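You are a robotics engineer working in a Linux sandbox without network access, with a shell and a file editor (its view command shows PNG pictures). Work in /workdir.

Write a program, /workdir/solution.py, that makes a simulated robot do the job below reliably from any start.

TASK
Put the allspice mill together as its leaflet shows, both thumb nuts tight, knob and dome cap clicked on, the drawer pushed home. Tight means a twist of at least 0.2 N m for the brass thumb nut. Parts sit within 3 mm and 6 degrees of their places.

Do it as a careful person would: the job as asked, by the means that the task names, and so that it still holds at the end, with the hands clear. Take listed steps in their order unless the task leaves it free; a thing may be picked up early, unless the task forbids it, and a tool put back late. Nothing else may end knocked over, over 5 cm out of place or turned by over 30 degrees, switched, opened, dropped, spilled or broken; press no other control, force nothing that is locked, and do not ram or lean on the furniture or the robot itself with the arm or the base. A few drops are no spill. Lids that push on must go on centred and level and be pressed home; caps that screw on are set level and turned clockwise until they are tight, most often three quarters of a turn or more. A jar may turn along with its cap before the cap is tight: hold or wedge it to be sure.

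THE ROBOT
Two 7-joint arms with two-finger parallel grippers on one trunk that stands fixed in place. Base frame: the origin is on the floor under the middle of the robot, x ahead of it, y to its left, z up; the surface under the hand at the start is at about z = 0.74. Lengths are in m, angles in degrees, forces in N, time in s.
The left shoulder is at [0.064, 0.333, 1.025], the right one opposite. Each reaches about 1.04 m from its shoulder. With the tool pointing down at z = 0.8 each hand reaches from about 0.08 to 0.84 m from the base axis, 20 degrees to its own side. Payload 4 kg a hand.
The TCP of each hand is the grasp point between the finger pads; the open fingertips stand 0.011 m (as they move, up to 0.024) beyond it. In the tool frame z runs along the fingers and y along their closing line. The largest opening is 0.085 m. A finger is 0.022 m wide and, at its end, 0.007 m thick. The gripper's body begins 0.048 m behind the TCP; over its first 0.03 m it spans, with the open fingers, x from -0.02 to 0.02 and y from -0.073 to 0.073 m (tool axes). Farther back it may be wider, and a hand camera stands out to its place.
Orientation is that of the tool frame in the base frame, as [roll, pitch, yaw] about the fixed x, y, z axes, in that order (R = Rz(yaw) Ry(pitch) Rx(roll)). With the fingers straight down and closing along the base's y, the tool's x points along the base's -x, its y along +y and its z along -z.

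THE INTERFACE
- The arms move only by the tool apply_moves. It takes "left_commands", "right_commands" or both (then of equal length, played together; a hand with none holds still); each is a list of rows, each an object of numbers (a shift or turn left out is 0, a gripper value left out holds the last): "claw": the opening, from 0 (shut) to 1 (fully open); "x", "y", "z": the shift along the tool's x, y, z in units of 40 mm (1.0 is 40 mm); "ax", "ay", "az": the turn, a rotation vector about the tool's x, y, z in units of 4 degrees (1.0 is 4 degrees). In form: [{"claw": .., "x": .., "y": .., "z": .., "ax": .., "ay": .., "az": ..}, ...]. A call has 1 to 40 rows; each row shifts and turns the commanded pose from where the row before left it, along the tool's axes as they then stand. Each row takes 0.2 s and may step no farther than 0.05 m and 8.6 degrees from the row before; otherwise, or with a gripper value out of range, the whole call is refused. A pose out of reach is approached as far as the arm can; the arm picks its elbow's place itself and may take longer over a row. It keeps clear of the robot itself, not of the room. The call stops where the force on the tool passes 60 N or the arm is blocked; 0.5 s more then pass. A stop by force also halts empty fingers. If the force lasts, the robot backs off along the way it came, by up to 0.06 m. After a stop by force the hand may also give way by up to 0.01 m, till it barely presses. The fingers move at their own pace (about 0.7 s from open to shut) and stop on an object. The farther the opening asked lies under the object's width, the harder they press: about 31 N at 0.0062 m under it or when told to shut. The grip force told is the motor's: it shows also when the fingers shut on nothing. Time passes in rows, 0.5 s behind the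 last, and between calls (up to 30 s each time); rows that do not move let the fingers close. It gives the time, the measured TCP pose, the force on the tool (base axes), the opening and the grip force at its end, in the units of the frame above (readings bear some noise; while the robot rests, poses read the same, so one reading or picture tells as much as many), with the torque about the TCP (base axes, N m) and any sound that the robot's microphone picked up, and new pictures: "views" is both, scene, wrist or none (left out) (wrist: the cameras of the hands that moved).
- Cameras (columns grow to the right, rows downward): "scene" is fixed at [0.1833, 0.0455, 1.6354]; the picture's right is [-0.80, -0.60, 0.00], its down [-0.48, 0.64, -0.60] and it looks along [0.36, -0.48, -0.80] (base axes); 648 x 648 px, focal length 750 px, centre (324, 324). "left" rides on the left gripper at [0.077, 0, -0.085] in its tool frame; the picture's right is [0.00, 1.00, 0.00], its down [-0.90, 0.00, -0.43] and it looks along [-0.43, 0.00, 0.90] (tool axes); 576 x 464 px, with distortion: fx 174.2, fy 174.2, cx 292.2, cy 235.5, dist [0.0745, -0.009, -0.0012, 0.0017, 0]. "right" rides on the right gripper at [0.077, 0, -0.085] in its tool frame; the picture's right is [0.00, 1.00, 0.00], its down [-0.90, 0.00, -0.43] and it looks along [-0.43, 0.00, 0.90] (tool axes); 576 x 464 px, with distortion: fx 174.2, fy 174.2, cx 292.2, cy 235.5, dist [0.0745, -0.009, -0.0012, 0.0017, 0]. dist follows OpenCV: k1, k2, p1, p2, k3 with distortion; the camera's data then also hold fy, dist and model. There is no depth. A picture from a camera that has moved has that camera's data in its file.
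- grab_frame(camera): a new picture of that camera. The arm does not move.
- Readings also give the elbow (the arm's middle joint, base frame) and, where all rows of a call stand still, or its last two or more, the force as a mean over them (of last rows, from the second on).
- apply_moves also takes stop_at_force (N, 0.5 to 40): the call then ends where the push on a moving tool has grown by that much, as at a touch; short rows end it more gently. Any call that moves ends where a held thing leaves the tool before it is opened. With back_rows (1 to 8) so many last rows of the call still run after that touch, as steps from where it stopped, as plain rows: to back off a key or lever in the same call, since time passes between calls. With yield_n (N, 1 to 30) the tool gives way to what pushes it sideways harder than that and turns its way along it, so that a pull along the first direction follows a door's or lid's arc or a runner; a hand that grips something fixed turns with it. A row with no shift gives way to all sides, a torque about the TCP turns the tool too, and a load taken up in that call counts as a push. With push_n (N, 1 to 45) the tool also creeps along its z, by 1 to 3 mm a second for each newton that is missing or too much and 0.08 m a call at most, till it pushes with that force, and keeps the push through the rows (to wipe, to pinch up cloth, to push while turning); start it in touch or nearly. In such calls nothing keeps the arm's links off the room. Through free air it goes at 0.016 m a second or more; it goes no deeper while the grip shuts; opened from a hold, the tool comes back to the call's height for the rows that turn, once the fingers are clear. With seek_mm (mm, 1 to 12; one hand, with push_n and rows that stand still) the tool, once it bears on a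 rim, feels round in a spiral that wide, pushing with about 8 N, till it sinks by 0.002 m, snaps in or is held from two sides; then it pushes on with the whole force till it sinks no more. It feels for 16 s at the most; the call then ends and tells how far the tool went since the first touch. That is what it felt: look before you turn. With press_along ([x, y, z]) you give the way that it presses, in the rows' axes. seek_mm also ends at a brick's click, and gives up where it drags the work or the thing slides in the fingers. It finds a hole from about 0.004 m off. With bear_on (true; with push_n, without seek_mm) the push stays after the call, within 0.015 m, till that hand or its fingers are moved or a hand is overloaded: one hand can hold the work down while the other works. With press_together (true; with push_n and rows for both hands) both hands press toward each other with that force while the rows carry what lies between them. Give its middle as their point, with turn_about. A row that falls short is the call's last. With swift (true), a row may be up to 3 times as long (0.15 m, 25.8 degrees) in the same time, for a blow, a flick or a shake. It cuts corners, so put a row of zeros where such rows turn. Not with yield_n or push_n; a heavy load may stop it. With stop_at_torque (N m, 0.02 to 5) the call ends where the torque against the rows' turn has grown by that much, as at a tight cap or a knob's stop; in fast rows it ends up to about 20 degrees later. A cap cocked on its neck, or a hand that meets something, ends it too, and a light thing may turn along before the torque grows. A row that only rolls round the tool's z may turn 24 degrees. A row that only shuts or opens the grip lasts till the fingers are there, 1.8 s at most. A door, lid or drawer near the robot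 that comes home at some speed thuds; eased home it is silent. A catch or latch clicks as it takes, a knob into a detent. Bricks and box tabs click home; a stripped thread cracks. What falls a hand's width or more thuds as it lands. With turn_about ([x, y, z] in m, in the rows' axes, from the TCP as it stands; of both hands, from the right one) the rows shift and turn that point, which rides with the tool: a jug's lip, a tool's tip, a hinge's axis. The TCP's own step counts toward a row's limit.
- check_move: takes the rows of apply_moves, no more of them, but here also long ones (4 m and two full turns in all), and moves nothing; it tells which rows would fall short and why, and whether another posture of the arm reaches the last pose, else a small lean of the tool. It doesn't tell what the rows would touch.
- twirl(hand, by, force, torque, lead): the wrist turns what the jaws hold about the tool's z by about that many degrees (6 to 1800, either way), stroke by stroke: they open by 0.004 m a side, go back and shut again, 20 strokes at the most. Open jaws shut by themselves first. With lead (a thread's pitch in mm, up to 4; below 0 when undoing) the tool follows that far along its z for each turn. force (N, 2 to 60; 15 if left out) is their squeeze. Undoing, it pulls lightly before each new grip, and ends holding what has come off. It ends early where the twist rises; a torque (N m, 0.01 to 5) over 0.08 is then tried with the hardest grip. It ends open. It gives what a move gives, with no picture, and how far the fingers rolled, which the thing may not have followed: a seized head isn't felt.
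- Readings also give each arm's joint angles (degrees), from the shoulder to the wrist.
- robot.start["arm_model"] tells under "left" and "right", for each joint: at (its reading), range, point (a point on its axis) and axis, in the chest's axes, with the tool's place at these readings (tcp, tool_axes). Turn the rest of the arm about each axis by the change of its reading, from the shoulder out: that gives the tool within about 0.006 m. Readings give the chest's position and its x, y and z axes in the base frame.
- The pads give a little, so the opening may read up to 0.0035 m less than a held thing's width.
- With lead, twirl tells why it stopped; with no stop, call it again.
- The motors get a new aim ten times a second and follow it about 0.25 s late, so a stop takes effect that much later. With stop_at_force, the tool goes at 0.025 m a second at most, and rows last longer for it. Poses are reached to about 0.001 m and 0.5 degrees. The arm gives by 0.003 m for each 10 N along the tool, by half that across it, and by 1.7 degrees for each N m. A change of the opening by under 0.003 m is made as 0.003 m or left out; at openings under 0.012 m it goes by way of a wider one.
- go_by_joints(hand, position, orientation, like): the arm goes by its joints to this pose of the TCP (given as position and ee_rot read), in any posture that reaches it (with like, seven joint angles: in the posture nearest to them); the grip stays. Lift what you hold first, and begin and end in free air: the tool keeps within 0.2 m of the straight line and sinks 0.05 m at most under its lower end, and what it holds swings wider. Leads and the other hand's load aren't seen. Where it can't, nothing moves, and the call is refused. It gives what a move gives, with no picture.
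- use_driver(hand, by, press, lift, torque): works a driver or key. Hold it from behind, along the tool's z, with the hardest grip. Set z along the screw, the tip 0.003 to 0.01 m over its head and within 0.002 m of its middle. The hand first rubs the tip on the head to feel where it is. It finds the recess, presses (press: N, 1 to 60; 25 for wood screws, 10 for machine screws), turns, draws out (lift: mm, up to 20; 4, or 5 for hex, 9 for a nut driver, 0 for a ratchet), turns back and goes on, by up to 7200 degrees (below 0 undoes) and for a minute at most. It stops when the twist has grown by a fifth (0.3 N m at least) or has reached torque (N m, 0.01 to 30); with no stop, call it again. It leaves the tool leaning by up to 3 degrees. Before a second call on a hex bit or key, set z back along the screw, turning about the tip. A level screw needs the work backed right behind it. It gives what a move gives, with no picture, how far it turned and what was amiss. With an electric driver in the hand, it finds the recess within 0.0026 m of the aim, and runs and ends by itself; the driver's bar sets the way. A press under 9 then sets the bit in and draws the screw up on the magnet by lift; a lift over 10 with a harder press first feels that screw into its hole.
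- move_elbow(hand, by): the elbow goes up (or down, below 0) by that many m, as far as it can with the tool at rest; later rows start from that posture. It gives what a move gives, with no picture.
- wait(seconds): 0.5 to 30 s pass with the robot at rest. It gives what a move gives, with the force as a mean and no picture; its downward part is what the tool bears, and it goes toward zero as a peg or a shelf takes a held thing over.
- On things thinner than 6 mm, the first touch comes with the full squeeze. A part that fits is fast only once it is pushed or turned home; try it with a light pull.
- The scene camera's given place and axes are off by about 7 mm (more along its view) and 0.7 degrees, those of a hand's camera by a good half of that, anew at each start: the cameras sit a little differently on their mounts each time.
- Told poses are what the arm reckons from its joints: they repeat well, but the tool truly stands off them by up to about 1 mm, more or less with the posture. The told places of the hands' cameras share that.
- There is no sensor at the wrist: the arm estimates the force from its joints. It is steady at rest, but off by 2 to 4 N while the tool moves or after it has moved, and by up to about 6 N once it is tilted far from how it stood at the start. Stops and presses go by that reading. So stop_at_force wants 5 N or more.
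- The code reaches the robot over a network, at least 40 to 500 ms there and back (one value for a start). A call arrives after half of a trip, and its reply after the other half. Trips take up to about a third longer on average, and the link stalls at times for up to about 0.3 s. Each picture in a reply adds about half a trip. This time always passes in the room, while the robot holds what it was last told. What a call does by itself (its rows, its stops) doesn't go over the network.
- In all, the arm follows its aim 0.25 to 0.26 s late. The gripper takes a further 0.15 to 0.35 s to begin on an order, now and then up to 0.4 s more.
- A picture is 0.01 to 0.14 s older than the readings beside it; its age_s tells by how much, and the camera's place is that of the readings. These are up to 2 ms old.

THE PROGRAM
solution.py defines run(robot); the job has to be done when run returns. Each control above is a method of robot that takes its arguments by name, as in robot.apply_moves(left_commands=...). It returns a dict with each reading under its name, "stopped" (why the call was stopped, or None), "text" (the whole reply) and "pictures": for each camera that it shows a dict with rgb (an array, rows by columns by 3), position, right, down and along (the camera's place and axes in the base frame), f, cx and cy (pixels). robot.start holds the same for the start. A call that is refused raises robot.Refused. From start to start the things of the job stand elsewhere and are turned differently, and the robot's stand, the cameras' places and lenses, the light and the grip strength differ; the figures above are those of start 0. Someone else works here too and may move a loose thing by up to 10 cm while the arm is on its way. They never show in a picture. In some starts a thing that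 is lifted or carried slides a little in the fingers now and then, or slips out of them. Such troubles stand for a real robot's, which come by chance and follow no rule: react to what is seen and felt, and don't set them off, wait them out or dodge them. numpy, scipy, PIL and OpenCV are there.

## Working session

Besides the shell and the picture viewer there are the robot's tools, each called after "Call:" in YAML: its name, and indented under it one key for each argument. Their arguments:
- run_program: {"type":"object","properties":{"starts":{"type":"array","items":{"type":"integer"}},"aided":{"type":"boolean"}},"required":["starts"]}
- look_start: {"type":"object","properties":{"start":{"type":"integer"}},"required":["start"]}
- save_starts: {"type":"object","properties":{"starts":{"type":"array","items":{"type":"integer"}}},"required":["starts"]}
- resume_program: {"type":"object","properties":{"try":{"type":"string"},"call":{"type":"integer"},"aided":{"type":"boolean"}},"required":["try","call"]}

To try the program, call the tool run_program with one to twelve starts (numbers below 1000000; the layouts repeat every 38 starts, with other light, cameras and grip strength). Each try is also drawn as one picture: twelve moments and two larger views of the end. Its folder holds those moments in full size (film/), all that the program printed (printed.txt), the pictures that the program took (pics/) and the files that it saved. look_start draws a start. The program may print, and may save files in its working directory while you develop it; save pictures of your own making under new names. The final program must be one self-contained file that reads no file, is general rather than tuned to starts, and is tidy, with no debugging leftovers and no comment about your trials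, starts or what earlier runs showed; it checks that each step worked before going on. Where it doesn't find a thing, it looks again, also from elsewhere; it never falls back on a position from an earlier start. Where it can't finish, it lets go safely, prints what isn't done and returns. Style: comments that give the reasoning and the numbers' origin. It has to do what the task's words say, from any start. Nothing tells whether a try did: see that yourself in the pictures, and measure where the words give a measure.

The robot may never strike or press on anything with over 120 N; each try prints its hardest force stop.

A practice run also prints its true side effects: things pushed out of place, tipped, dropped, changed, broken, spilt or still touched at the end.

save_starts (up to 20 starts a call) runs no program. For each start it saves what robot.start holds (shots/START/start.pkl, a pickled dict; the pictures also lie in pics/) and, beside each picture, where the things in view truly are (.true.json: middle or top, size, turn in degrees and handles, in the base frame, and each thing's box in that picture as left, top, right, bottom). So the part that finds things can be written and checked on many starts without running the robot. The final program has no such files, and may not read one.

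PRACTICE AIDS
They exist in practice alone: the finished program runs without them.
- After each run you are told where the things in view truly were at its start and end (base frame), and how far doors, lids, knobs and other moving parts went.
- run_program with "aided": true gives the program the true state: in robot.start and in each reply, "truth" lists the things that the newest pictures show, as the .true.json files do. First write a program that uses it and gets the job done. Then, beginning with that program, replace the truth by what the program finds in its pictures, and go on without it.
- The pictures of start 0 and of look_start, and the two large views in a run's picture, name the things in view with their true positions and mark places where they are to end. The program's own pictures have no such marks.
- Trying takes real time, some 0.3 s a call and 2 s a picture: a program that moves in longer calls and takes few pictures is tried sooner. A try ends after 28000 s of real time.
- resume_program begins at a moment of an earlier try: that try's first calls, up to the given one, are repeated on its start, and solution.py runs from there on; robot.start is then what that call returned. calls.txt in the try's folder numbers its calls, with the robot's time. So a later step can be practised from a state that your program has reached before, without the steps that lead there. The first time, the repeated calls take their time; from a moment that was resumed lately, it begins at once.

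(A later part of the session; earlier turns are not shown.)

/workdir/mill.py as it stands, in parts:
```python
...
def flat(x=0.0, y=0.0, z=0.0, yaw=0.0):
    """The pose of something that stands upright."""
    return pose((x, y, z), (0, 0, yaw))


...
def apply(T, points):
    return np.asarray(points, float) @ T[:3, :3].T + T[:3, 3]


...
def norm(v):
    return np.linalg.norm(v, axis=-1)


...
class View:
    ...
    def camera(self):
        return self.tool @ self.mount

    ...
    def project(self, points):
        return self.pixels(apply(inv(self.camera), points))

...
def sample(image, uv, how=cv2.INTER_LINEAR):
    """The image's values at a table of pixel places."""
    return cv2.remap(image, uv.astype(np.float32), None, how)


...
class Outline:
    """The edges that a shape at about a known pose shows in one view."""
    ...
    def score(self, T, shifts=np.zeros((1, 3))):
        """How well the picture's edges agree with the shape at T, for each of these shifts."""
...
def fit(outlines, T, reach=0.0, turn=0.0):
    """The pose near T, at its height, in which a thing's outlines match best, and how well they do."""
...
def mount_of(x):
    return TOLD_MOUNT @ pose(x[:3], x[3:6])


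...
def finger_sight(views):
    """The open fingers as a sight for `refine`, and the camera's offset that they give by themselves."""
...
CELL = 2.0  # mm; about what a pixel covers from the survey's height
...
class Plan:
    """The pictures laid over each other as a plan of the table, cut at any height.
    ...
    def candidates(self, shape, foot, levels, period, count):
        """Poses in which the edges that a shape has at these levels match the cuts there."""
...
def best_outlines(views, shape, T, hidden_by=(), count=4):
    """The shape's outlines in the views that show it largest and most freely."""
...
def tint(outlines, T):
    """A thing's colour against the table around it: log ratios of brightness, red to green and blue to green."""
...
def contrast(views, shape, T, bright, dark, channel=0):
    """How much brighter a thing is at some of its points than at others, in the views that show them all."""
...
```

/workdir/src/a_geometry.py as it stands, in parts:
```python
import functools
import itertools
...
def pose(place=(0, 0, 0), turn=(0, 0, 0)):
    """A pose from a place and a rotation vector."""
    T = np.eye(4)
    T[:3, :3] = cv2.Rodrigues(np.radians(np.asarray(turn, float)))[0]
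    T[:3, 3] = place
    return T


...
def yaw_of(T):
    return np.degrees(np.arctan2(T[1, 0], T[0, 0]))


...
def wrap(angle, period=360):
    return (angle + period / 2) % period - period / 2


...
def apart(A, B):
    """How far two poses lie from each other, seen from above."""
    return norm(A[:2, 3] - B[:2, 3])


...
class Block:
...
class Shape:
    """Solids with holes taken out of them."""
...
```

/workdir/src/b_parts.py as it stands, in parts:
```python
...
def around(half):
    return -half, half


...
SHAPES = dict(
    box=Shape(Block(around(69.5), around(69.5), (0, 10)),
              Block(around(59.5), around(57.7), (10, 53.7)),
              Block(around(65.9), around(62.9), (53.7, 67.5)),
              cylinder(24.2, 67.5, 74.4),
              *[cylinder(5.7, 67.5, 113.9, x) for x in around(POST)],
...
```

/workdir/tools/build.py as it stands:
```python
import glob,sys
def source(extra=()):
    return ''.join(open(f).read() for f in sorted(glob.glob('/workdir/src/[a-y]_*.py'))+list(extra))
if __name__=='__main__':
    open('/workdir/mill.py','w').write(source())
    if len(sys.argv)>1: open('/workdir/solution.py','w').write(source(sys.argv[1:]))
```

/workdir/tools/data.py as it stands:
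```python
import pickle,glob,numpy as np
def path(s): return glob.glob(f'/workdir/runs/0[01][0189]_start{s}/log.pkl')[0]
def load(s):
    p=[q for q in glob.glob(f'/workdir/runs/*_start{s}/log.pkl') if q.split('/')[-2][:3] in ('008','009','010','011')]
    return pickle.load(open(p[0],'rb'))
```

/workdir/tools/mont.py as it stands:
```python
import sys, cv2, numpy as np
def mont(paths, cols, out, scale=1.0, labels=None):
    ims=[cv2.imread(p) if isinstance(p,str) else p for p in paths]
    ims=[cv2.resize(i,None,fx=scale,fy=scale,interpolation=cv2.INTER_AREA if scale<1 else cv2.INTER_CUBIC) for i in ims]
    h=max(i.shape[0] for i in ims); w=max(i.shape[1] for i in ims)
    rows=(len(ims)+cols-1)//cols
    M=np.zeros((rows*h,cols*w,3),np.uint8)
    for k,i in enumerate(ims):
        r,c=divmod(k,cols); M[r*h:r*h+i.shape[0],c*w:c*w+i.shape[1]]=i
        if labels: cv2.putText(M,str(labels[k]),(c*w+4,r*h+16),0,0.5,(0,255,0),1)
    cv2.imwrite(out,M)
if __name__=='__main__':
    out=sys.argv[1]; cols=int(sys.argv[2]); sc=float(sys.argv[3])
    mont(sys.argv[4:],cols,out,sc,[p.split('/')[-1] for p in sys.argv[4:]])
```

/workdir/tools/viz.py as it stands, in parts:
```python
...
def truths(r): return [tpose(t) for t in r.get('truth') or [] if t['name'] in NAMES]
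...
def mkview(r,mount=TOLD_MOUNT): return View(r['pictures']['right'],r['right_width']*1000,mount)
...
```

Call:
run_program:
  starts: [8]
  aided: true

```text
start 8: the program ran to its end; ended at 63 s after 31 calls; force stops 0; side effects: none; picture: runs/013_start8/film.png
truly, at the start (base frame, m): walnut mill box middle [0.656, -0.444, 0.806], turned 82.0 degrees; ring burr middle [0.435, -0.669, 0.75], turned 60.0 degrees; burr spindle middle [0.712, -0.304, 0.804], turned -90.0 degrees; copper hopper middle [0.555, -0.226, 0.763], turned 151.0 degrees; iron bridge middle [0.657, -0.269, 0.767], turned -90.0 degrees; brass bush middle [0.483, -0.289, 0.75], turned 168.0 degrees; red grind ring middle [0.426, -0.765, 0.747], turned 12.0 degrees; steel crank middle [0.671, -0.639, 0.749], turned -159.0 degrees; catch drawer middle [0.372, -0.414, 0.76], turned 38.0 degrees; brass thumb nut middle [0.483, -0.481, 0.747], turned -135.0 degrees; brass thumb nut middle [0.57, -0.578, 0.747], turned -179.0 degrees; black dome cap middle [0.487, -0.548, 0.749], turned -83.0 degrees; walnut crank knob middle [0.653, -0.788, 0.754], turned 171.0 degrees; header sign middle [0.701, -0.085, 0.83], turned -90.0 degrees; rack upright middle [0.627, -0.057, 0.782], turned -90.0 degrees; rack upright middle [0.627, -0.113, 0.782], turned -90.0 degrees
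truly, at the end (base frame, m): walnut mill box middle [0.585, -0.444, 0.806], turned -8.0 degrees; ring burr middle [0.435, -0.669, 0.75], turned 60.0 degrees; burr spindle middle [0.712, -0.304, 0.804], turned -90.0 degrees; copper hopper middle [0.555, -0.226, 0.763], turned 151.0 degrees; iron bridge middle [0.657, -0.269, 0.767], turned -90.0 degrees; brass bush middle [0.483, -0.289, 0.75], turned 168.0 degrees; red grind ring middle [0.426, -0.765, 0.747], turned 12.0 degrees; steel crank middle [0.671, -0.639, 0.749], turned -159.0 degrees; catch drawer middle [0.372, -0.414, 0.76], turned 38.0 degrees; brass thumb nut middle [0.479, -0.479, 0.747], turned -128.0 degrees; brass thumb nut middle [0.57, -0.578, 0.747], turned -179.0 degrees; black dome cap middle [0.487, -0.548, 0.749], turned -83.0 degrees; walnut crank knob middle [0.653, -0.788, 0.754], turned 171.0 degrees; spindle stand middle [0.684, -0.269, 0.751], turned -90.0 degrees; mill leaflet middle [0.856, -0.457, 0.873], turned -91.0 degrees; cork stopper middle [0.482, -0.149, 0.752], turned -90.0 degrees
[  58.43408 -335.0766  1024.8    ] 720.1481615586554 309.5008077533886
surveyed 31.7 [647.  -48.7 989.7] 115.9 0.0 F [-1.3 -1.3  0.1] T [0.3, -0.27, -0.04] w 85.2 [27.2, 53.1, 6.6, 32.9, -5.3, 94.1, -87.7] [0.3621, -0.181, 1.2769] None
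above 43.0 [ 655.6 -443.9  920.8] 261.9 -0.4 F [-1.8 -0.4  0.1] T [0.13, -0.11, 0.04] w 66.5 [-22.6, 48.9, -26.9, 59.2, 20.2, 75.8, 81.0] [0.349, -0.4571, 1.3039] None
down 45.5 [ 655.7 -443.7  829.5] 262.4 0.1 F [-1.3 -3.5 -0.8] T [0.72, -0.16, 0.04] w 66.5 [-22.3, 54.1, -24.9, 66.2, 22.4, 64.2, 79.3] [0.3721, -0.4638, 1.2742] None
gripped 46.7 [ 656.6 -443.7  830.3] 262.3 0.1 F [ 0.28 -3.45 -0.5 ] T [0.36, 0.31, -0.09] w 48.0 [-22.3, 54.0, -24.9, 66.2, 22.4, 64.0, 79.2] [0.371, -0.4641, 1.2738] None
lifted 49.1 [ 654.5 -444.1  830.7] 262.4 -0.0 F [  1.59  -1.13 -16.37] T [0.15, -0.15, -0.02] w 48.0 [-22.4, 54.1, -25.0, 66.0, 22.3, 64.6, 79.4] [0.3711, -0.4651, 1.2741] None
{'name': 'walnut mill box', 'centre': [0.654, -0.444, 0.807], 'size': [0.14, 0.14, 0.133], 'yaw': 82.0, 'tilt': 0, 'foot_top_z': [0.74, 0.873]}
pulled 52.6 [ 585.  -443.2  831.7] 262.3 -0.0 F [ -0.9  -0.3 -17.8] T [0.21, -0.13, 0.03] w 48.0 [-26.7, 46.1, -25.6, 83.6, 22.2, 55.3, 77.5] [0.327, -0.4712, 1.318] None
{'name': 'walnut mill box', 'centre': [0.585, -0.443, 0.808], 'size': [0.14, 0.14, 0.133], 'yaw': 82.0, 'tilt': 0, 'foot_top_z': [0.741, 0.874]}
turned 58.0 [ 584.4 -443.4  831.2] 172.3 0.4 F [ -2.9  -2.3 -20.2] T [0.34, -0.52, -0.01] w 48.0 [-13.1, 43.2, -1.8, 84.1, 2.0, 53.0, 2.9] [0.339, -0.401, 1.332] None
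{'name': 'walnut mill box', 'centre': [0.584, -0.444, 0.807], 'size': [0.14, 0.14, 0.133], 'yaw': -8.0, 'tilt': 0, 'foot_top_z': [0.74, 0.874]}
set 59.7 [ 585.1 -443.8  830.7] 172.4 0.2 F [-7.1 -1.1 -3.7] T [0.51, -0.24, 0.25] w 48.0 [-13.3, 43.4, -1.9, 84.0, 1.9, 52.9, 3.2] [0.3402, -0.4021, 1.3311] None
end 62.8 [ 585.3 -443.2  930. ] 172.4 0.1 F [-1.6 -1.1 -0.7] T [0.12, -0.33, -0.06] w 66.0 [-13.3, 36.4, -2.0, 76.9, 1.5, 66.9, 3.6] [0.3019, -0.393, 1.3641] None
```

View /workdir/runs/013_start8/film.png

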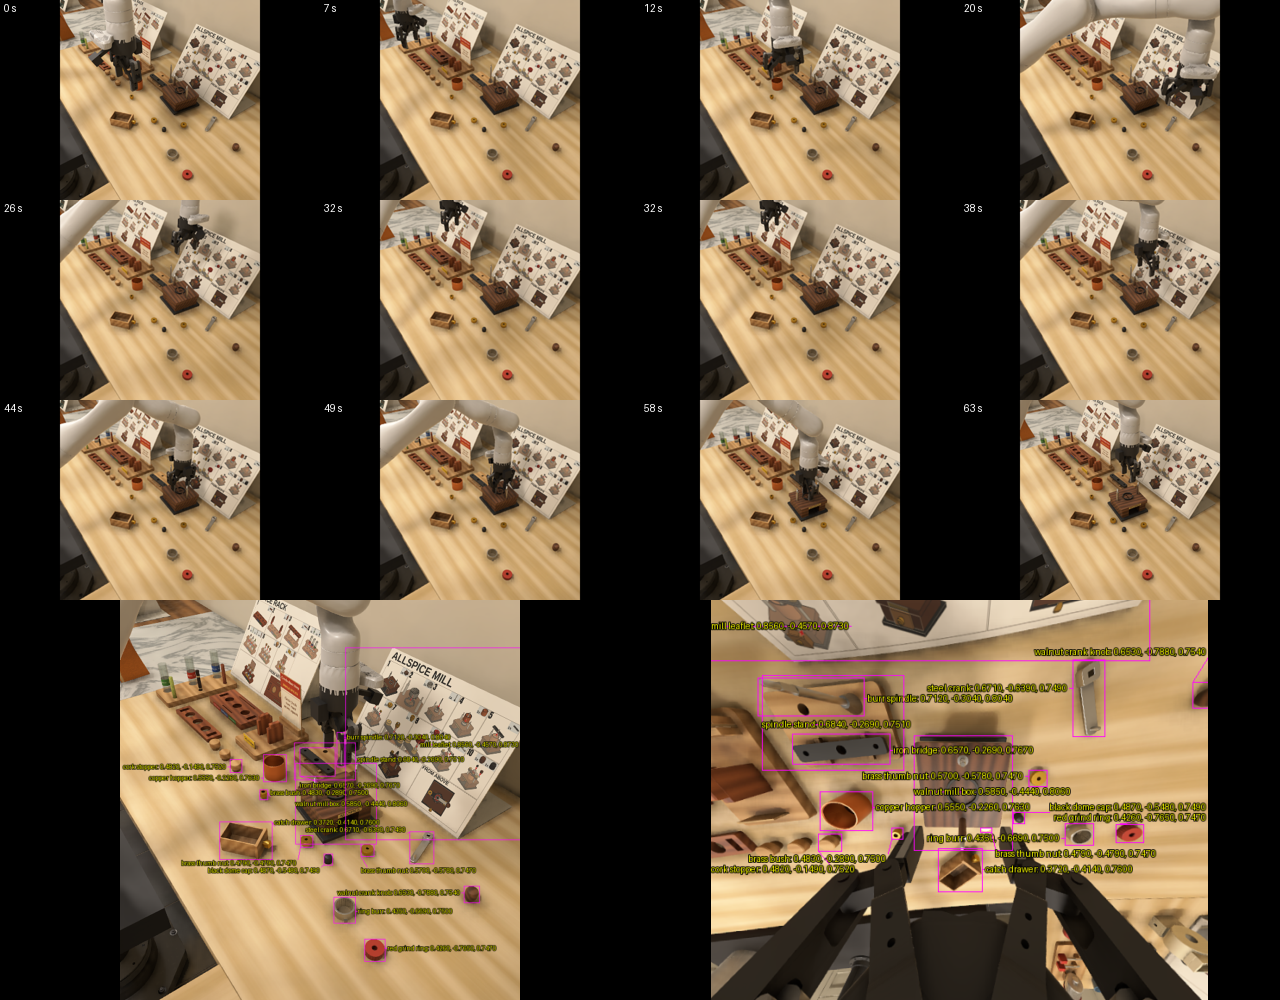

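```bash
cd /workdir
python3 - <<'E'
import sys; sys.path.insert(0,'tools')
from viz import *
L=pickle.load(open('runs/013_start8/log.pkl','rb'))
ims=[r['pictures']['right']['rgb'][...,::-1] for t,r in L]
ims=[cv2.resize(i,(384,309),interpolation=cv2.INTER_AREA) for i in ims]
cv2.imwrite('tmp/m.png',np.vstack([np.hstack(ims[i:i+5]) for i in range(0,20,5)]))
print([r['clock'] for t,r in L])
E
```

```text
[7.3, 8.6, 9.9, 11.2, 12.5, 14.0, 15.2, 17.3, 20.4, 21.7, 23.0, 24.3, 25.6, 26.9, 29.0, 30.4, 31.7, 35.4, 38.5, 41.6]
```

View /workdir/tmp/m.png

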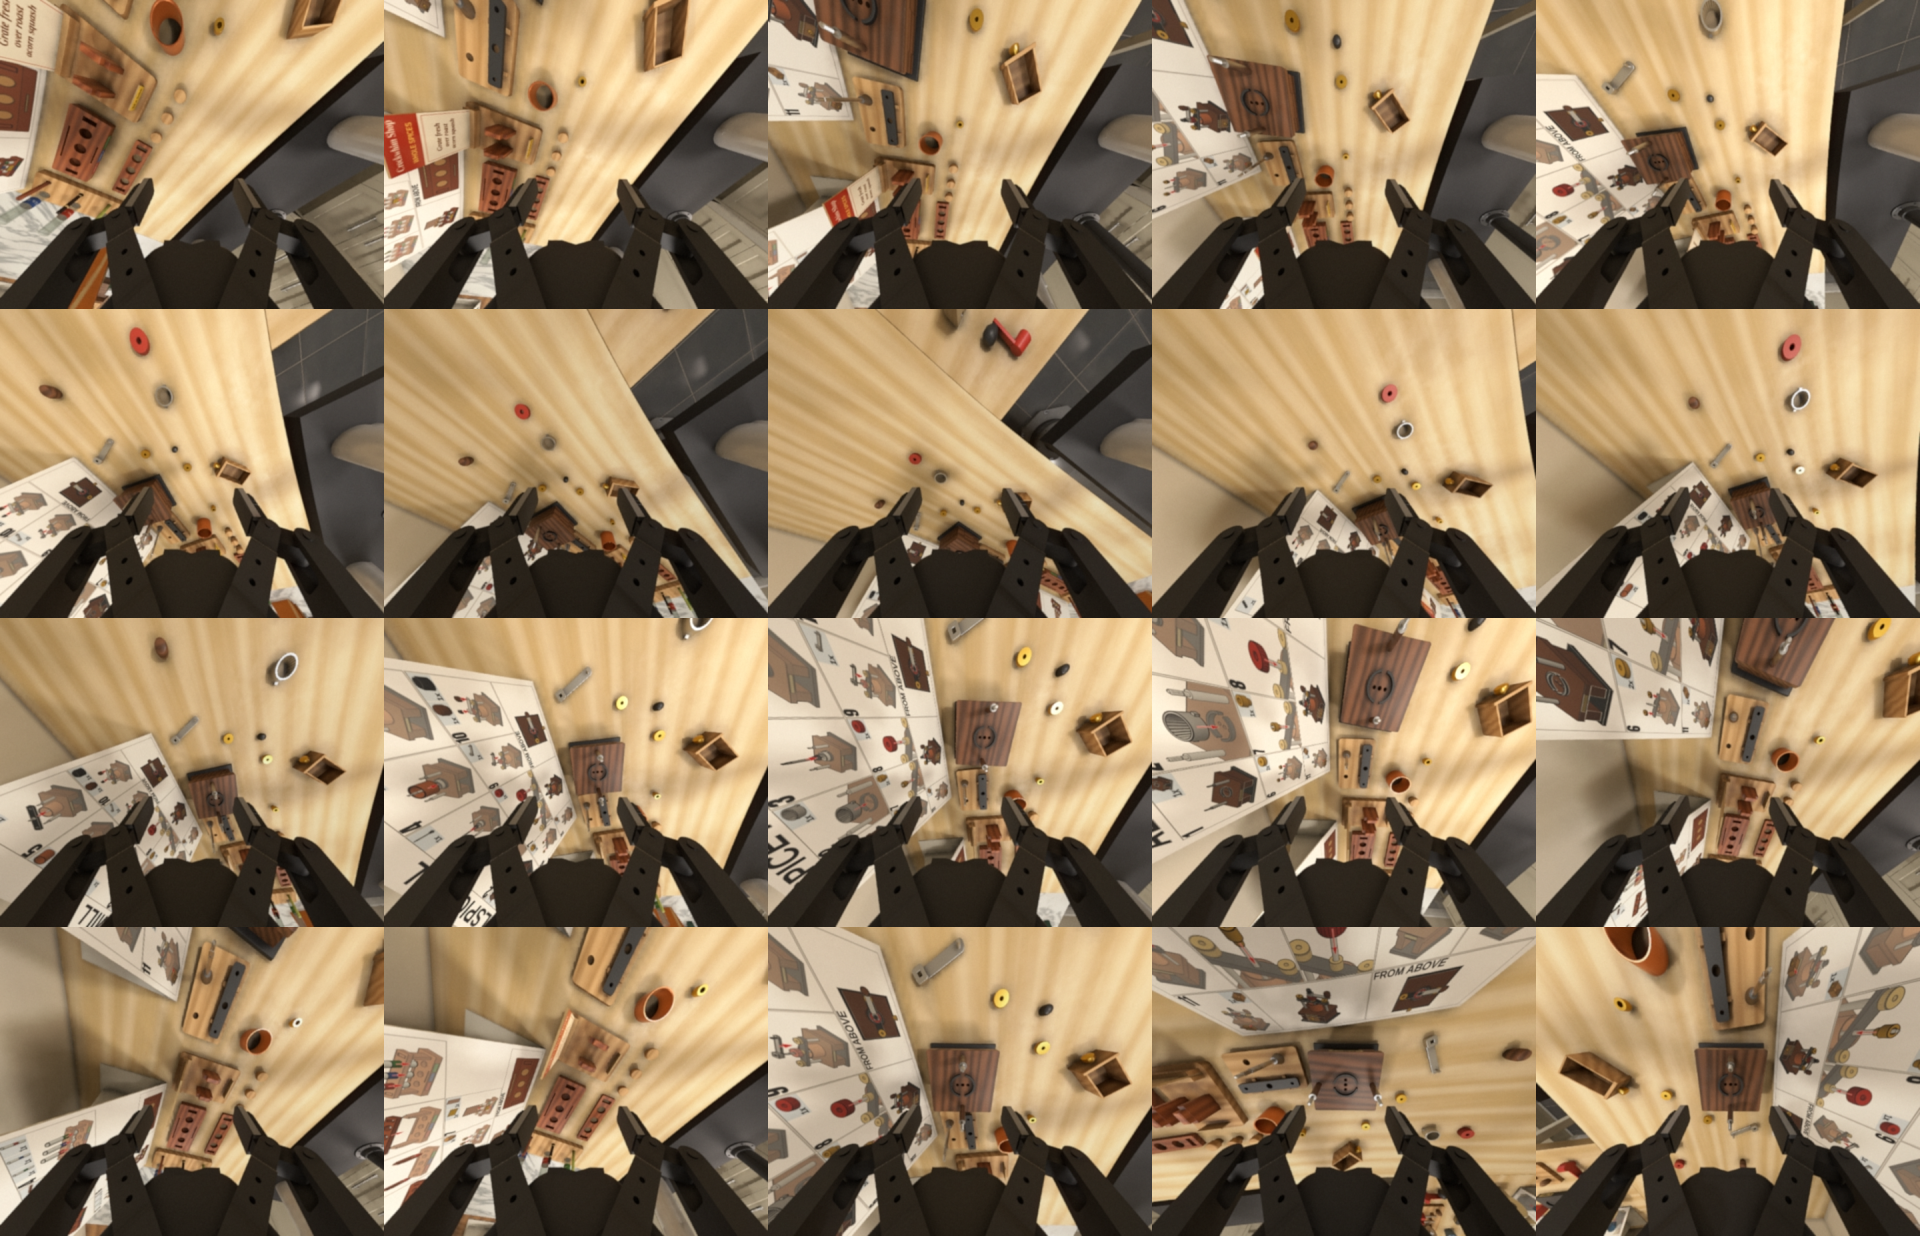

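```bash
cd /workdir && cat > tmp/st1.py <<'E'
import sys; sys.path.insert(0,'tools')
from viz import *
import time
def stereo_points(a, b):
    A, B = a.camera[:3, 3], b.camera[:3, 3]
    base, height = norm((B - A)[:2]), (A[2] + B[2]) / 2 - 740
    frame = flat(A[0], A[1], 740, np.degrees(np.arctan2(*(B - A)[1::-1])))
    xs, ys = np.arange(-560, 480, CELL), np.arange(-480, 480, CELL)
    points = apply(frame, np.dstack([*np.meshgrid(xs, ys), np.zeros((len(ys), len(xs)))]))
    ims, frees = [], []
    for v in (a, b):
        uv = v.project(points)
        ims.append(np.uint8(np.log(sample(v.rgb, uv) + 25.0) * 100 - 320))
        frees.append(sample(v.free, uv, cv2.INTER_NEAREST) * ((points - v.camera[:3, 3]) @ v.camera[:3, 2] > 100))
    m = cv2.StereoSGBM_create(-4, 96, 5, P1=300, P2=2400, disp12MaxDiff=1, uniquenessRatio=15, speckleWindowSize=60, speckleRange=2, preFilterCap=31)
    d = m.compute(*ims) / 16
    g = np.abs(cv2.Scharr(ims[0], cv2.CV_32F, 1, 0, scale=1 / 32)).max(axis=2)
    j, i = np.nonzero((d > 0.5) & (g > 4) & (frees[0] > 0))
    ok = frees[1][j, (i - d[j, i]).astype(int)] > 0
    j, i = j[ok], i[ok]
    share = d[j, i] * CELL / (d[j, i] * CELL + base)
    P = points[j, i] + share[:, None] * (A - points[j, i])
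    return P, ims, d
if __name__=='__main__':
    L=pickle.load(open(sys.argv[1],'rb'))
    V=[mkview(r) for t,r in L if t=='survey']
    sight,x=finger_sight(V); print(x)
    for v in V: v.mount=mount_of(x)
    t=time.process_time()
    clouds=[]
    for a,b in zip(V,V[1:]):
        if norm(a.camera[:3,3]-b.camera[:3,3])<130: clouds.append(stereo_points(a,b)[0])
    print(time.process_time()-t,[len(c) for c in clouds])
    from scipy.spatial import cKDTree
    trees=[cKDTree(c) for c in clouds]
    out=[]
    for need in (0,1,2):
        keep=[]
        for i,c in enumerate(clouds):
            n=sum(np.isfinite(t.query(c,distance_upper_bound=4)[0]) for k,t in enumerate(trees) if k!=i)
            keep.append(c[n>=need])
        P=np.vstack(keep)
        H=np.zeros((260,280)); ij=((P[:,:2]-(100,-950))/4).astype(int); ok=(ij>=0).all(1)&(ij<(260,280)).all(1)
        np.maximum.at(H,tuple(ij[ok].T),P[ok,2]-740)
        im=cv2.applyColorMap(np.uint8(np.clip(np.sqrt(H/220),0,1)*255),cv2.COLORMAP_TURBO); im[H<8]=0
        out.append(cv2.resize(im[::-1,::-1],None,fx=2,fy=2,interpolation=cv2.INTER_NEAREST))
    cv2.imwrite('tmp/m.png',np.hstack(out))
E
export OMP_NUM_THREADS=1 OPENBLAS_NUM_THREADS=1; python3 tmp/st1.py runs/013_start8/log.pkl
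```

```text
[ 1.47 -1.4  -5.58  0.09 -0.01 -0.55]
1.56207933 [5789, 4628, 7856, 7577, 5336, 2796, 1777, 4855, 6733, 10725, 10716, 11127, 11582, 6966, 8184]
```

View /workdir/tmp/m.png

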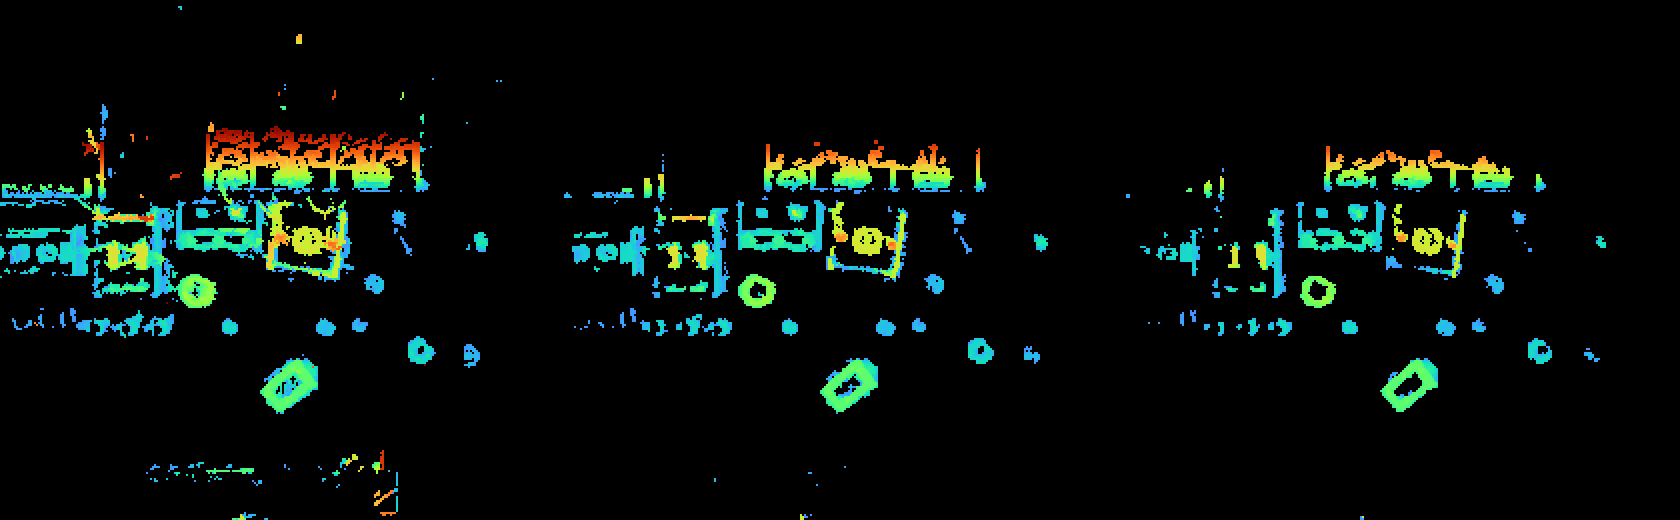

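```bash
cd /workdir
cat tmp/d2.py; cat tmp/d3.py | head -50; python3 - <<'E'
import sys; sys.path.insert(0,'tools')
from viz import *
for s in range(38):
    L=load(s); TT={}
    for tag,r in L[:10]:
        for t in r.get('truth') or []: TT.setdefault(t['name'],t)
    b=TT['walnut mill box']; c=np.array(b['centre'])*1000
    sp=TT['burr spindle']; br=TT['iron bridge']
    print(s,int(c[0]),int(c[1]),'r',int(np.hypot(c[0]-60,c[1]+335)),'yaw',int(b['yaw']),'| spindle',int(sp['yaw']),'bridge',int(br['yaw']),end='   ' if s%2==0 else '\n')
E
```

```text
import sys; sys.path.insert(0,'/workdir/tools')
from viz import *
import time
from multiprocessing import Pool
D=pickle.load(open('/workdir/tmp/dims.pkl','rb'))
SPEC=dict(box=(0,(67.5,),180,2),burr=(0,(20,),0,6),hopper=(0,(46,),0,3),bridge=(23,(7.7,),180,3),nut=(0,(13.7,),0,8),bush=(0,(20,),0,8),ring=(0,(13.7,),0,4),crank=(0,(4.5,13.7),360,10),cap=(0,(13.7,),0,10),knob=(0,(20,),0,10),drawer=(0,(39,),180,3))
def work(s):
    log=load(s)[1:10]; t0=time.time()
    m=D['S'][s]['m']
    V=[mkview(r,mount_of(m)) for t,r in log]
    P=Plan(V); TT={}
    for t,r in log:
        for n,T in truths(r): TT[n,round(T[0,3]),round(T[1,3])]=T
    out=[]
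    for n,(f,l,p,c) in SPEC.items():
        for rank,(sc,T) in enumerate(P.candidates(SHAPES[n],739.5+f,l,p,c)):
            for flip in ((0,180) if n in('box','drawer') else (0,)):
                T1=T@flat(0,27 if flip and n=='drawer' else 0,0,flip) if n!='drawer' or not flip else T@flat(0,20.5,0,180)
                O=best_outlines(V,SHAPES[n],T1); T2,q=fit(O,T1,3 if n!='drawer' else 6,4 if p else 0)
                near=min(TT,key=lambda k:apart(TT[k],T2)); d=apart(TT[near],T2); dy=wrap(yaw_of(T2)-yaw_of(TT[near]),180 if n=='bridge' else 360)
                mk=None
                if n=='box': mk=contrast(V,SHAPES[n],T2,[(x,-63,60.5) for x in range(-26,27,4)],[(x,-63,60.5) for x in (-55,-50,-45,-40,40,45,50,55)])
                if n=='crank': mk=contrast([o.view for o in O],SHAPES[n],T2,[(6,6,13.7),(-6,6,13.7),(6,-6,13.7),(-6,-6,13.7)],[(0,0,13.7)])
                if n=='drawer': mk=contrast([o.view for o in O],SHAPES[n],T2,[(0,-45,31.5),(3,-45,31),(-3,-45,31)],[(20,-45,31),(-20,-45,31)],1)
                if n in('nut','bush','ring','cap','knob'): h=SHAPES[n].height+.1; r=SHAPES[n].radius*.72; mk=contrast([o.view for o in O],SHAPES[n],T2,[(r,0,h),(-r,0,h),(0,r,h),(0,-r,h)],[(0,0,h)])
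                out.append(dict(mk=mk,s=s,n=n,rank=rank,sc=sc,q=q,t=tint(O,T2),near=near[0] if d<40 else '-',d=d,dy=dy,ok=near[0]==n and d<4 and (not p or abs(dy)<6),T=T2,nv=len(O)))
    return out,time.time()-t0,TT
with Pool(2) as p: R=p.map(work,range(38))
pickle.dump(R,open('/workdir/tmp/d2.pkl','wb')); print(np.mean([r[1] for r in R]))
import pickle,numpy as np
np.set_printoptions(precision=2,suppress=True,linewidth=170)
R=pickle.load(open('/workdir/tmp/d2.pkl','rb')); A=[c for r in R for c in r[0]]
for n in dict.fromkeys(c['n'] for c in A):
    T=[c for c in A if c['n']==n and c['ok']]; F=[c for c in A if c['n']==n and not c['ok']]
    t=np.array([c['t'] for c in T]); mu=np.median(t,0); sd=t.std(0)
    print(n,len(T),'missing',[s for s in range(38) if sum(c['s']==s for c in T)<1+(n=='nut')],'maxrank',max(c['rank'] for c in T),'q',np.percentile([c['q'] for c in T],[0,10,50]),'d',np.percentile([c['d'] for c in T],[50,100]),'tint',mu,sd,t.min(0),t.max(0))
    F.sort(key=lambda c:-(c['q']-0.02*np.sum(((c['t']-mu)/np.maximum(sd,.03))**2)/3))
    print('    ',' | '.join(f"{c['s']} {c['near']} d{c['d']:.0f} q{c['q']:.2f} {c['t']} {c['mk'] and round(c['mk'],2)}" for c in F[:4]))
    m=[c['mk'] for c in T if c['mk'] is not None]
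    if m: print('     mark',len(m),np.percentile(m,[0,10,50,100]),'false',np.percentile([c['mk'] for c in F if c['mk'] is not None and (c['near']==n or n=='crank')] or [0],[0,50,90,100]))
0 655 -371 r 596 yaw -92 | spindle -88 bridge -88   1 701 -356 r 641 yaw -96 | spindle -98 bridge -98
2 652 -369 r 592 yaw -82 | spindle -90 bridge -90   3 567 -407 r 512 yaw 116 | spindle -92 bridge -92
4 714 -393 r 656 yaw -91 | spindle -93 bridge -93   5 696 -347 r 636 yaw -91 | spindle -85 bridge -85
6 656 -297 r 597 yaw -87 | spindle -85 bridge -85   7 660 -439 r 608 yaw -85 | spindle -84 bridge -84
8 656 -444 r 605 yaw 82 | spindle -90 bridge -90   9 685 -285 r 626 yaw -89 | spindle -90 bridge -90
10 639 -355 r 579 yaw -84 | spindle -92 bridge -92   11 512 -367 r 453 yaw -84 | spindle -85 bridge -85
12 651 -384 r 593 yaw -98 | spindle -90 bridge -90   13 648 -356 r 588 yaw -90 | spindle -92 bridge -92
14 651 -520 r 619 yaw -91 | spindle -96 bridge -96   15 659 -362 r 599 yaw -88 | spindle -88 bridge -88
16 623 -363 r 563 yaw -84 | spindle -90 bridge -90   17 475 -560 r 472 yaw -72 | spindle -90 bridge -90
18 624 -414 r 569 yaw 122 | spindle -90 bridge -90   19 633 -307 r 573 yaw -166 | spindle -99 bridge -99
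20 625 -391 r 567 yaw -84 | spindle -90 bridge -90   21 501 -355 r 441 yaw -9 | spindle -97 bridge -97
22 709 -316 r 649 yaw 93 | spindle -88 bridge -88   23 643 -360 r 583 yaw -95 | spindle -87 bridge -87
24 436 -238 r 388 yaw 38 | spindle -90 bridge -90   25 711 -454 r 661 yaw -3 | spindle -95 bridge -95
26 647 -385 r 589 yaw -87 | spindle -87 bridge -87   27 700 -409 r 644 yaw -100 | spindle -80 bridge -80
28 657 -347 r 597 yaw -98 | spindle -90 bridge -90   29 682 -431 r 629 yaw -104 | spindle -90 bridge -90
30 623 -423 r 569 yaw 159 | spindle -89 bridge -89   31 749 -690 r 775 yaw 19 | spindle -94 bridge -94
32 753 -359 r 693 yaw -87 | spindle -89 bridge -89   33 446 -431 r 397 yaw 105 | spindle -92 bridge -92
34 652 -360 r 592 yaw -90 | spindle -90 bridge -90   35 602 -319 r 542 yaw -95 | spindle -91 bridge -91
36 661 -460 r 613 yaw -89 | spindle -66 bridge -66   37 705 -336 r 645 yaw -95 | spindle -89 bridge -89
```

```bash
cd /workdir && cat > src/g_recognise.py <<'E'


# ---------------------------------------------------------------------------
# Telling the parts apart
# ---------------------------------------------------------------------------

TABLE = 740.0  # its stated height; the box's pictures give it more closely

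# foot: above the table, where the part is laid out; levels: heights of its clearest edges; period: the turn after
# which it looks the same (0 if round); tints: as `tint` gives them, for brass also with the light mirrored in it.
Look = collections.namedtuple('Look', 'foot levels period tints')
LOOKS = dict(
    box=Look(0, (67.5,), 180, [(-0.70, 0.14, 0.05)]),
    burr=Look(0, (20,), 0, [(-0.57, -0.01, 0.03)]),
    spindle=Look(5, (11,), 0, [(-0.35, -0.08, 0.12)]),
    hopper=Look(0, (46,), 0, [(-0.96, 0.38, -0.30)]),
    bridge=Look(23, (7.7,), 180, [(-0.64, -0.17, 0.28)]),
    nut=Look(0, (13.7,), 0, [(-0.17, 0.10, -0.58), (0.1, 0.0, -0.3), (0.3, -0.15, 0.05)]),
    bush=Look(0, (20,), 0, [(-0.26, 0.12, -0.53), (0.0, 0.0, -0.3)]),
    ring=Look(0, (13.7,), 0, [(-0.81, 0.66, 0.10)]),
    crank=Look(0, (4.5, 13.7), 360, [(-0.05, -0.09, 0.18)]),
    cap=Look(0, (13.7,), 0, [(-1.07, -0.05, 0.13)]),
    knob=Look(0, (20,), 0, [(-0.75, 0.16, 0.01)]),
    drawer=Look(0, (39,), 180, [(-0.75, 0.15, -0.14)]),
)
TINT_SPREAD = np.array([0.2, 0.06, 0.12])
BORED = 'nut', 'bush', 'ring', 'crank'  # they show a dark hole from above
SURE = 0.35  # a true part's edges match by 0.4 to 0.9; wood grain and print by less


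def hole_mark(views, name, T):
    """How much darker the middle of a part's top is than the rest; a hole gives 0.5 or more."""
    shape = SHAPES[name]
    r, z = (7, 13.7) if name == 'crank' else (0.72 * shape.radius, shape.height + 0.1)
    return contrast(views, shape, T, [(r, 0, z), (-r, 0, z), (0, r, z), (0, -r, z)], [(0, 0, z)])


def recognise(views, name, T, reach=3.0, hidden_by=()):
    """Fit a part near T. Gives how surely it is that part, from its edges, colour and marks, and its pose."""
    shape, look = SHAPES[name], LOOKS[name]
    outlines = best_outlines(views, shape, T, hidden_by)
    T, merit = fit(outlines, T, reach, 4 if look.period else 0)
    if not merit:
        return 0.0, T
    merit -= min(0.03 * np.mean(((tint(outlines, T) - look.tints) / TINT_SPREAD) ** 2, axis=1).min(), 0.4)
    seen_in = [o.view for o in outlines]
    if name in (*BORED, 'cap', 'knob') and (hole := hole_mark(seen_in, name, T)) is not None:
        merit -= np.clip(0.45 - hole if name in BORED else hole - 0.3, 0, 0.3)
    if name == 'drawer':  # its brass knob is yellower than what lies to either side of it
        knob = contrast(seen_in, shape, T, [(x, -45, 31.5) for x in (-3, 0, 3)], [(x, -45, 31) for x in around(20)], 1)
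        merit -= np.clip(0.3 - (knob or 0), 0, 0.3)
    return merit, T


def opening_mark(views, T):
    """How much darker the middle of the box's -y wall is than its sides: over 0.1 at the opening, about 0 at the back."""
    walls, middle = ([(x, -57.8, z) for x in xs for z in (18, 26)] for xs in ((-48, -38, 38, 48), (-12, 0, 12)))
    mark = contrast(views, SHAPES['box'], T, walls, middle)
    return 0.08 if mark is None else mark


def lug_turn(views, T):
    """The burr's pose, turned so that its two small lugs lie on their edges in the pictures."""
    outlines = [Outline(o.view, LUGS, T) for o in best_outlines(views, SHAPES['burr'], T)]
    yaws = np.arange(0, 180, 3)
    scores = [sum(Outline(o.view, LUGS, at, [(SHAPES['burr'], at)]).score(at)[0] for o in outlines)
              for at in (T @ flat(yaw=yaw) for yaw in yaws)]
    return T @ flat(yaw=yaws[np.argmax(scores)])


def sightings(plan, name, table, count=10):
    """Places in the plan where the part may be, with their merits."""
    look, found = LOOKS[name], []
    count = count if SHAPES[name].radius < 25 or name == 'crank' else 3
    for _, T in plan.candidates(SHAPES[name], table + look.foot, look.levels, look.period, count):
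        if name == 'box':
            T = max(T, T @ flat(yaw=180), key=lambda B: opening_mark(plan.views, B))
        found.append(recognise(plan.views, name, T))
        if name == 'drawer':  # its rim looks the same from either end
            found.append(recognise(plan.views, name, T @ flat(0, 20.5, 0, 180), 6))
    return sorted(found, key=lambda f: -f[0])
E
sed -i 's/^import functools$/import collections\nimport functools/' src/a_geometry.py
cat >> src/b_parts.py <<'E'
LUGS = Shape(*[Block((19.7 * s, 24 * s), around(3), (0, 6.2)) for s in (-1, 1)])
E
python3 tools/build.py
cat > tmp/d4.py <<'E'
import sys; sys.path.insert(0,'/workdir/tools')
from viz import *
import time
from multiprocessing import Pool
D=pickle.load(open('/workdir/tmp/dims.pkl','rb'))
NM=sys.argv[1:] or list(LOOKS)
def work(s):
    log=load(s)[1:10]; t0=time.time()
    V=[mkview(r,mount_of(D['S'][s]['m'])) for t,r in log]
    P=Plan(V); TT={}
    for t,r in log:
        for n,T in truths(r): TT[n,round(T[0,3]),round(T[1,3])]=T
    out=[]
    for n in NM:
        for m,T in sightings(P,n,739.5):
            near=min(TT,key=lambda k:apart(TT[k],T)); d=apart(TT[near],T); dy=wrap(yaw_of(T)-yaw_of(TT[near]),180 if n=='bridge' else 360)
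            ok=near[0]==n and d<5 and (not LOOKS[n].period or abs(dy)<6)
            e=dict(s=s,n=n,m=m,near=near[0] if d<40 else '-',d=d,ok=ok)
            if ok and n=='spindle': e['t']=tint(best_outlines(V,SHAPES[n],T),T)
            if ok and n=='burr': e['dy']=wrap(yaw_of(lug_turn(V,T))-yaw_of(TT[near]),180)
            out.append(e)
    return out,time.time()-t0
with Pool(2) as p: R=p.map(work,range(38))
A=[c for r in R for c in r[0]]; print(np.mean([r[1] for r in R]))
for n in NM:
    T=sorted([c for c in A if c['n']==n and c['ok']],key=lambda c:c['m']); F=sorted([c for c in A if c['n']==n and not c['ok']],key=lambda c:-c['m'])
    print(n,'missing',[s for s in range(38) if sum(c['s']==s for c in T)<1+(n=='nut')],'true',' '.join(f"{c['s']}:{c['m']:.2f}" for c in T[:4]),f"med {T[len(T)//2]['m']:.2f}",'| false',' '.join(f"{c['s']}:{c['near']}{c['d']:.0f}:{c['m']:.2f}" for c in F[:5]))
    if n=='spindle': print(np.median([c['t'] for c in T],0),np.std([c['t'] for c in T],0))
    if n=='burr': print([int(c['dy']) for c in T])
E
export OMP_NUM_THREADS=1 OPENBLAS_NUM_THREADS=1; time python3 tmp/d4.py
```

```text
9.87789888130991
box missing [6] true 4:0.55 9:0.56 14:0.58 7:0.59 med 0.64 | false 6:box1:0.63 17:box8:0.40 13:box12:0.38 22:box12:0.38 37:box11:0.37
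burr missing [] true 4:0.48 7:0.51 30:0.52 14:0.52 med 0.60 | false 6:burr9:0.36 24:hopper2:0.33 4:hopper3:0.33 9:-414:0.32 21:-299:0.32
[1, 26, 0, 0, 84, 1, -21, 0, 0, -54, 0, -1, 1, 1, 0, 2, 0, 2, -1, 1, 0, 0, 1, 0, 1, -2, 1, 2, 0, 0, -2, 0, 0, 0, 0, 0, 1, -1]
spindle missing [] true 14:0.32 35:0.37 29:0.39 18:0.39 med 0.44 | false 36:-327:0.19 32:-320:0.16 26:knob1:0.15 19:-53:0.15 29:crank3:0.15
[-0.31 -0.01  0.07] [0.05 0.02 0.02]
hopper missing [] true 24:0.44 10:0.69 0:0.69 4:0.70 med 0.78 | false 18:hopper7:0.43 31:hopper9:0.34 21:hopper12:0.31 2:hopper10:0.29 25:hopper11:0.27
bridge missing [] true 9:0.70 35:0.70 33:0.71 6:0.71 med 0.77 | false 16:bridge11:0.55 5:bridge10:0.55 11:bridge10:0.55 37:bridge12:0.54 24:bridge8:0.53
nut missing [] true 35:0.63 34:0.69 26:0.69 4:0.70 med 0.79 | false 28:bush1:0.52 13:bush3:0.47 2:bush3:0.46 12:crank2:0.45 35:crank2:0.45
bush missing [] true 24:0.49 9:0.56 16:0.56 37:0.58 med 0.73 | false 30:nut3:0.53 36:nut3:0.51 24:nut1:0.48 33:nut3:0.44 2:nut0:0.43
ring missing [] true 27:0.72 23:0.76 31:0.80 35:0.80 med 0.85 | false 31:nut1:0.14 35:nut3:0.13 28:nut3:0.11 25:nut4:0.11 27:nut4:0.10
crank missing [] true 34:0.40 33:0.42 8:0.45 32:0.46 med 0.54 | false 20:-70:0.34 31:crank12:0.24 23:-72:0.22 3:bush2:0.20 27:-75:0.19
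cap missing [] true 12:0.61 14:0.74 26:0.74 23:0.75 med 0.81 | false 36:-64:0.47 11:-306:0.45 32:-310:0.41 31:-63:0.41 27:-64:0.35
knob missing [] true 35:0.64 34:0.65 15:0.68 33:0.71 med 0.78 | false 32:-305:0.52 17:-287:0.52 26:spindle2:0.44 22:-334:0.43 10:spindle1:0.43
drawer missing [] true 14:0.53 15:0.55 26:0.57 30:0.59 med 0.65 | false 3:drawer23:0.34 19:drawer22:0.33 13:drawer22:0.28 33:drawer24:0.28 12:drawer25:0.27
real	3m16.846s
user	6m7.432s
sys	0m6.238s
```

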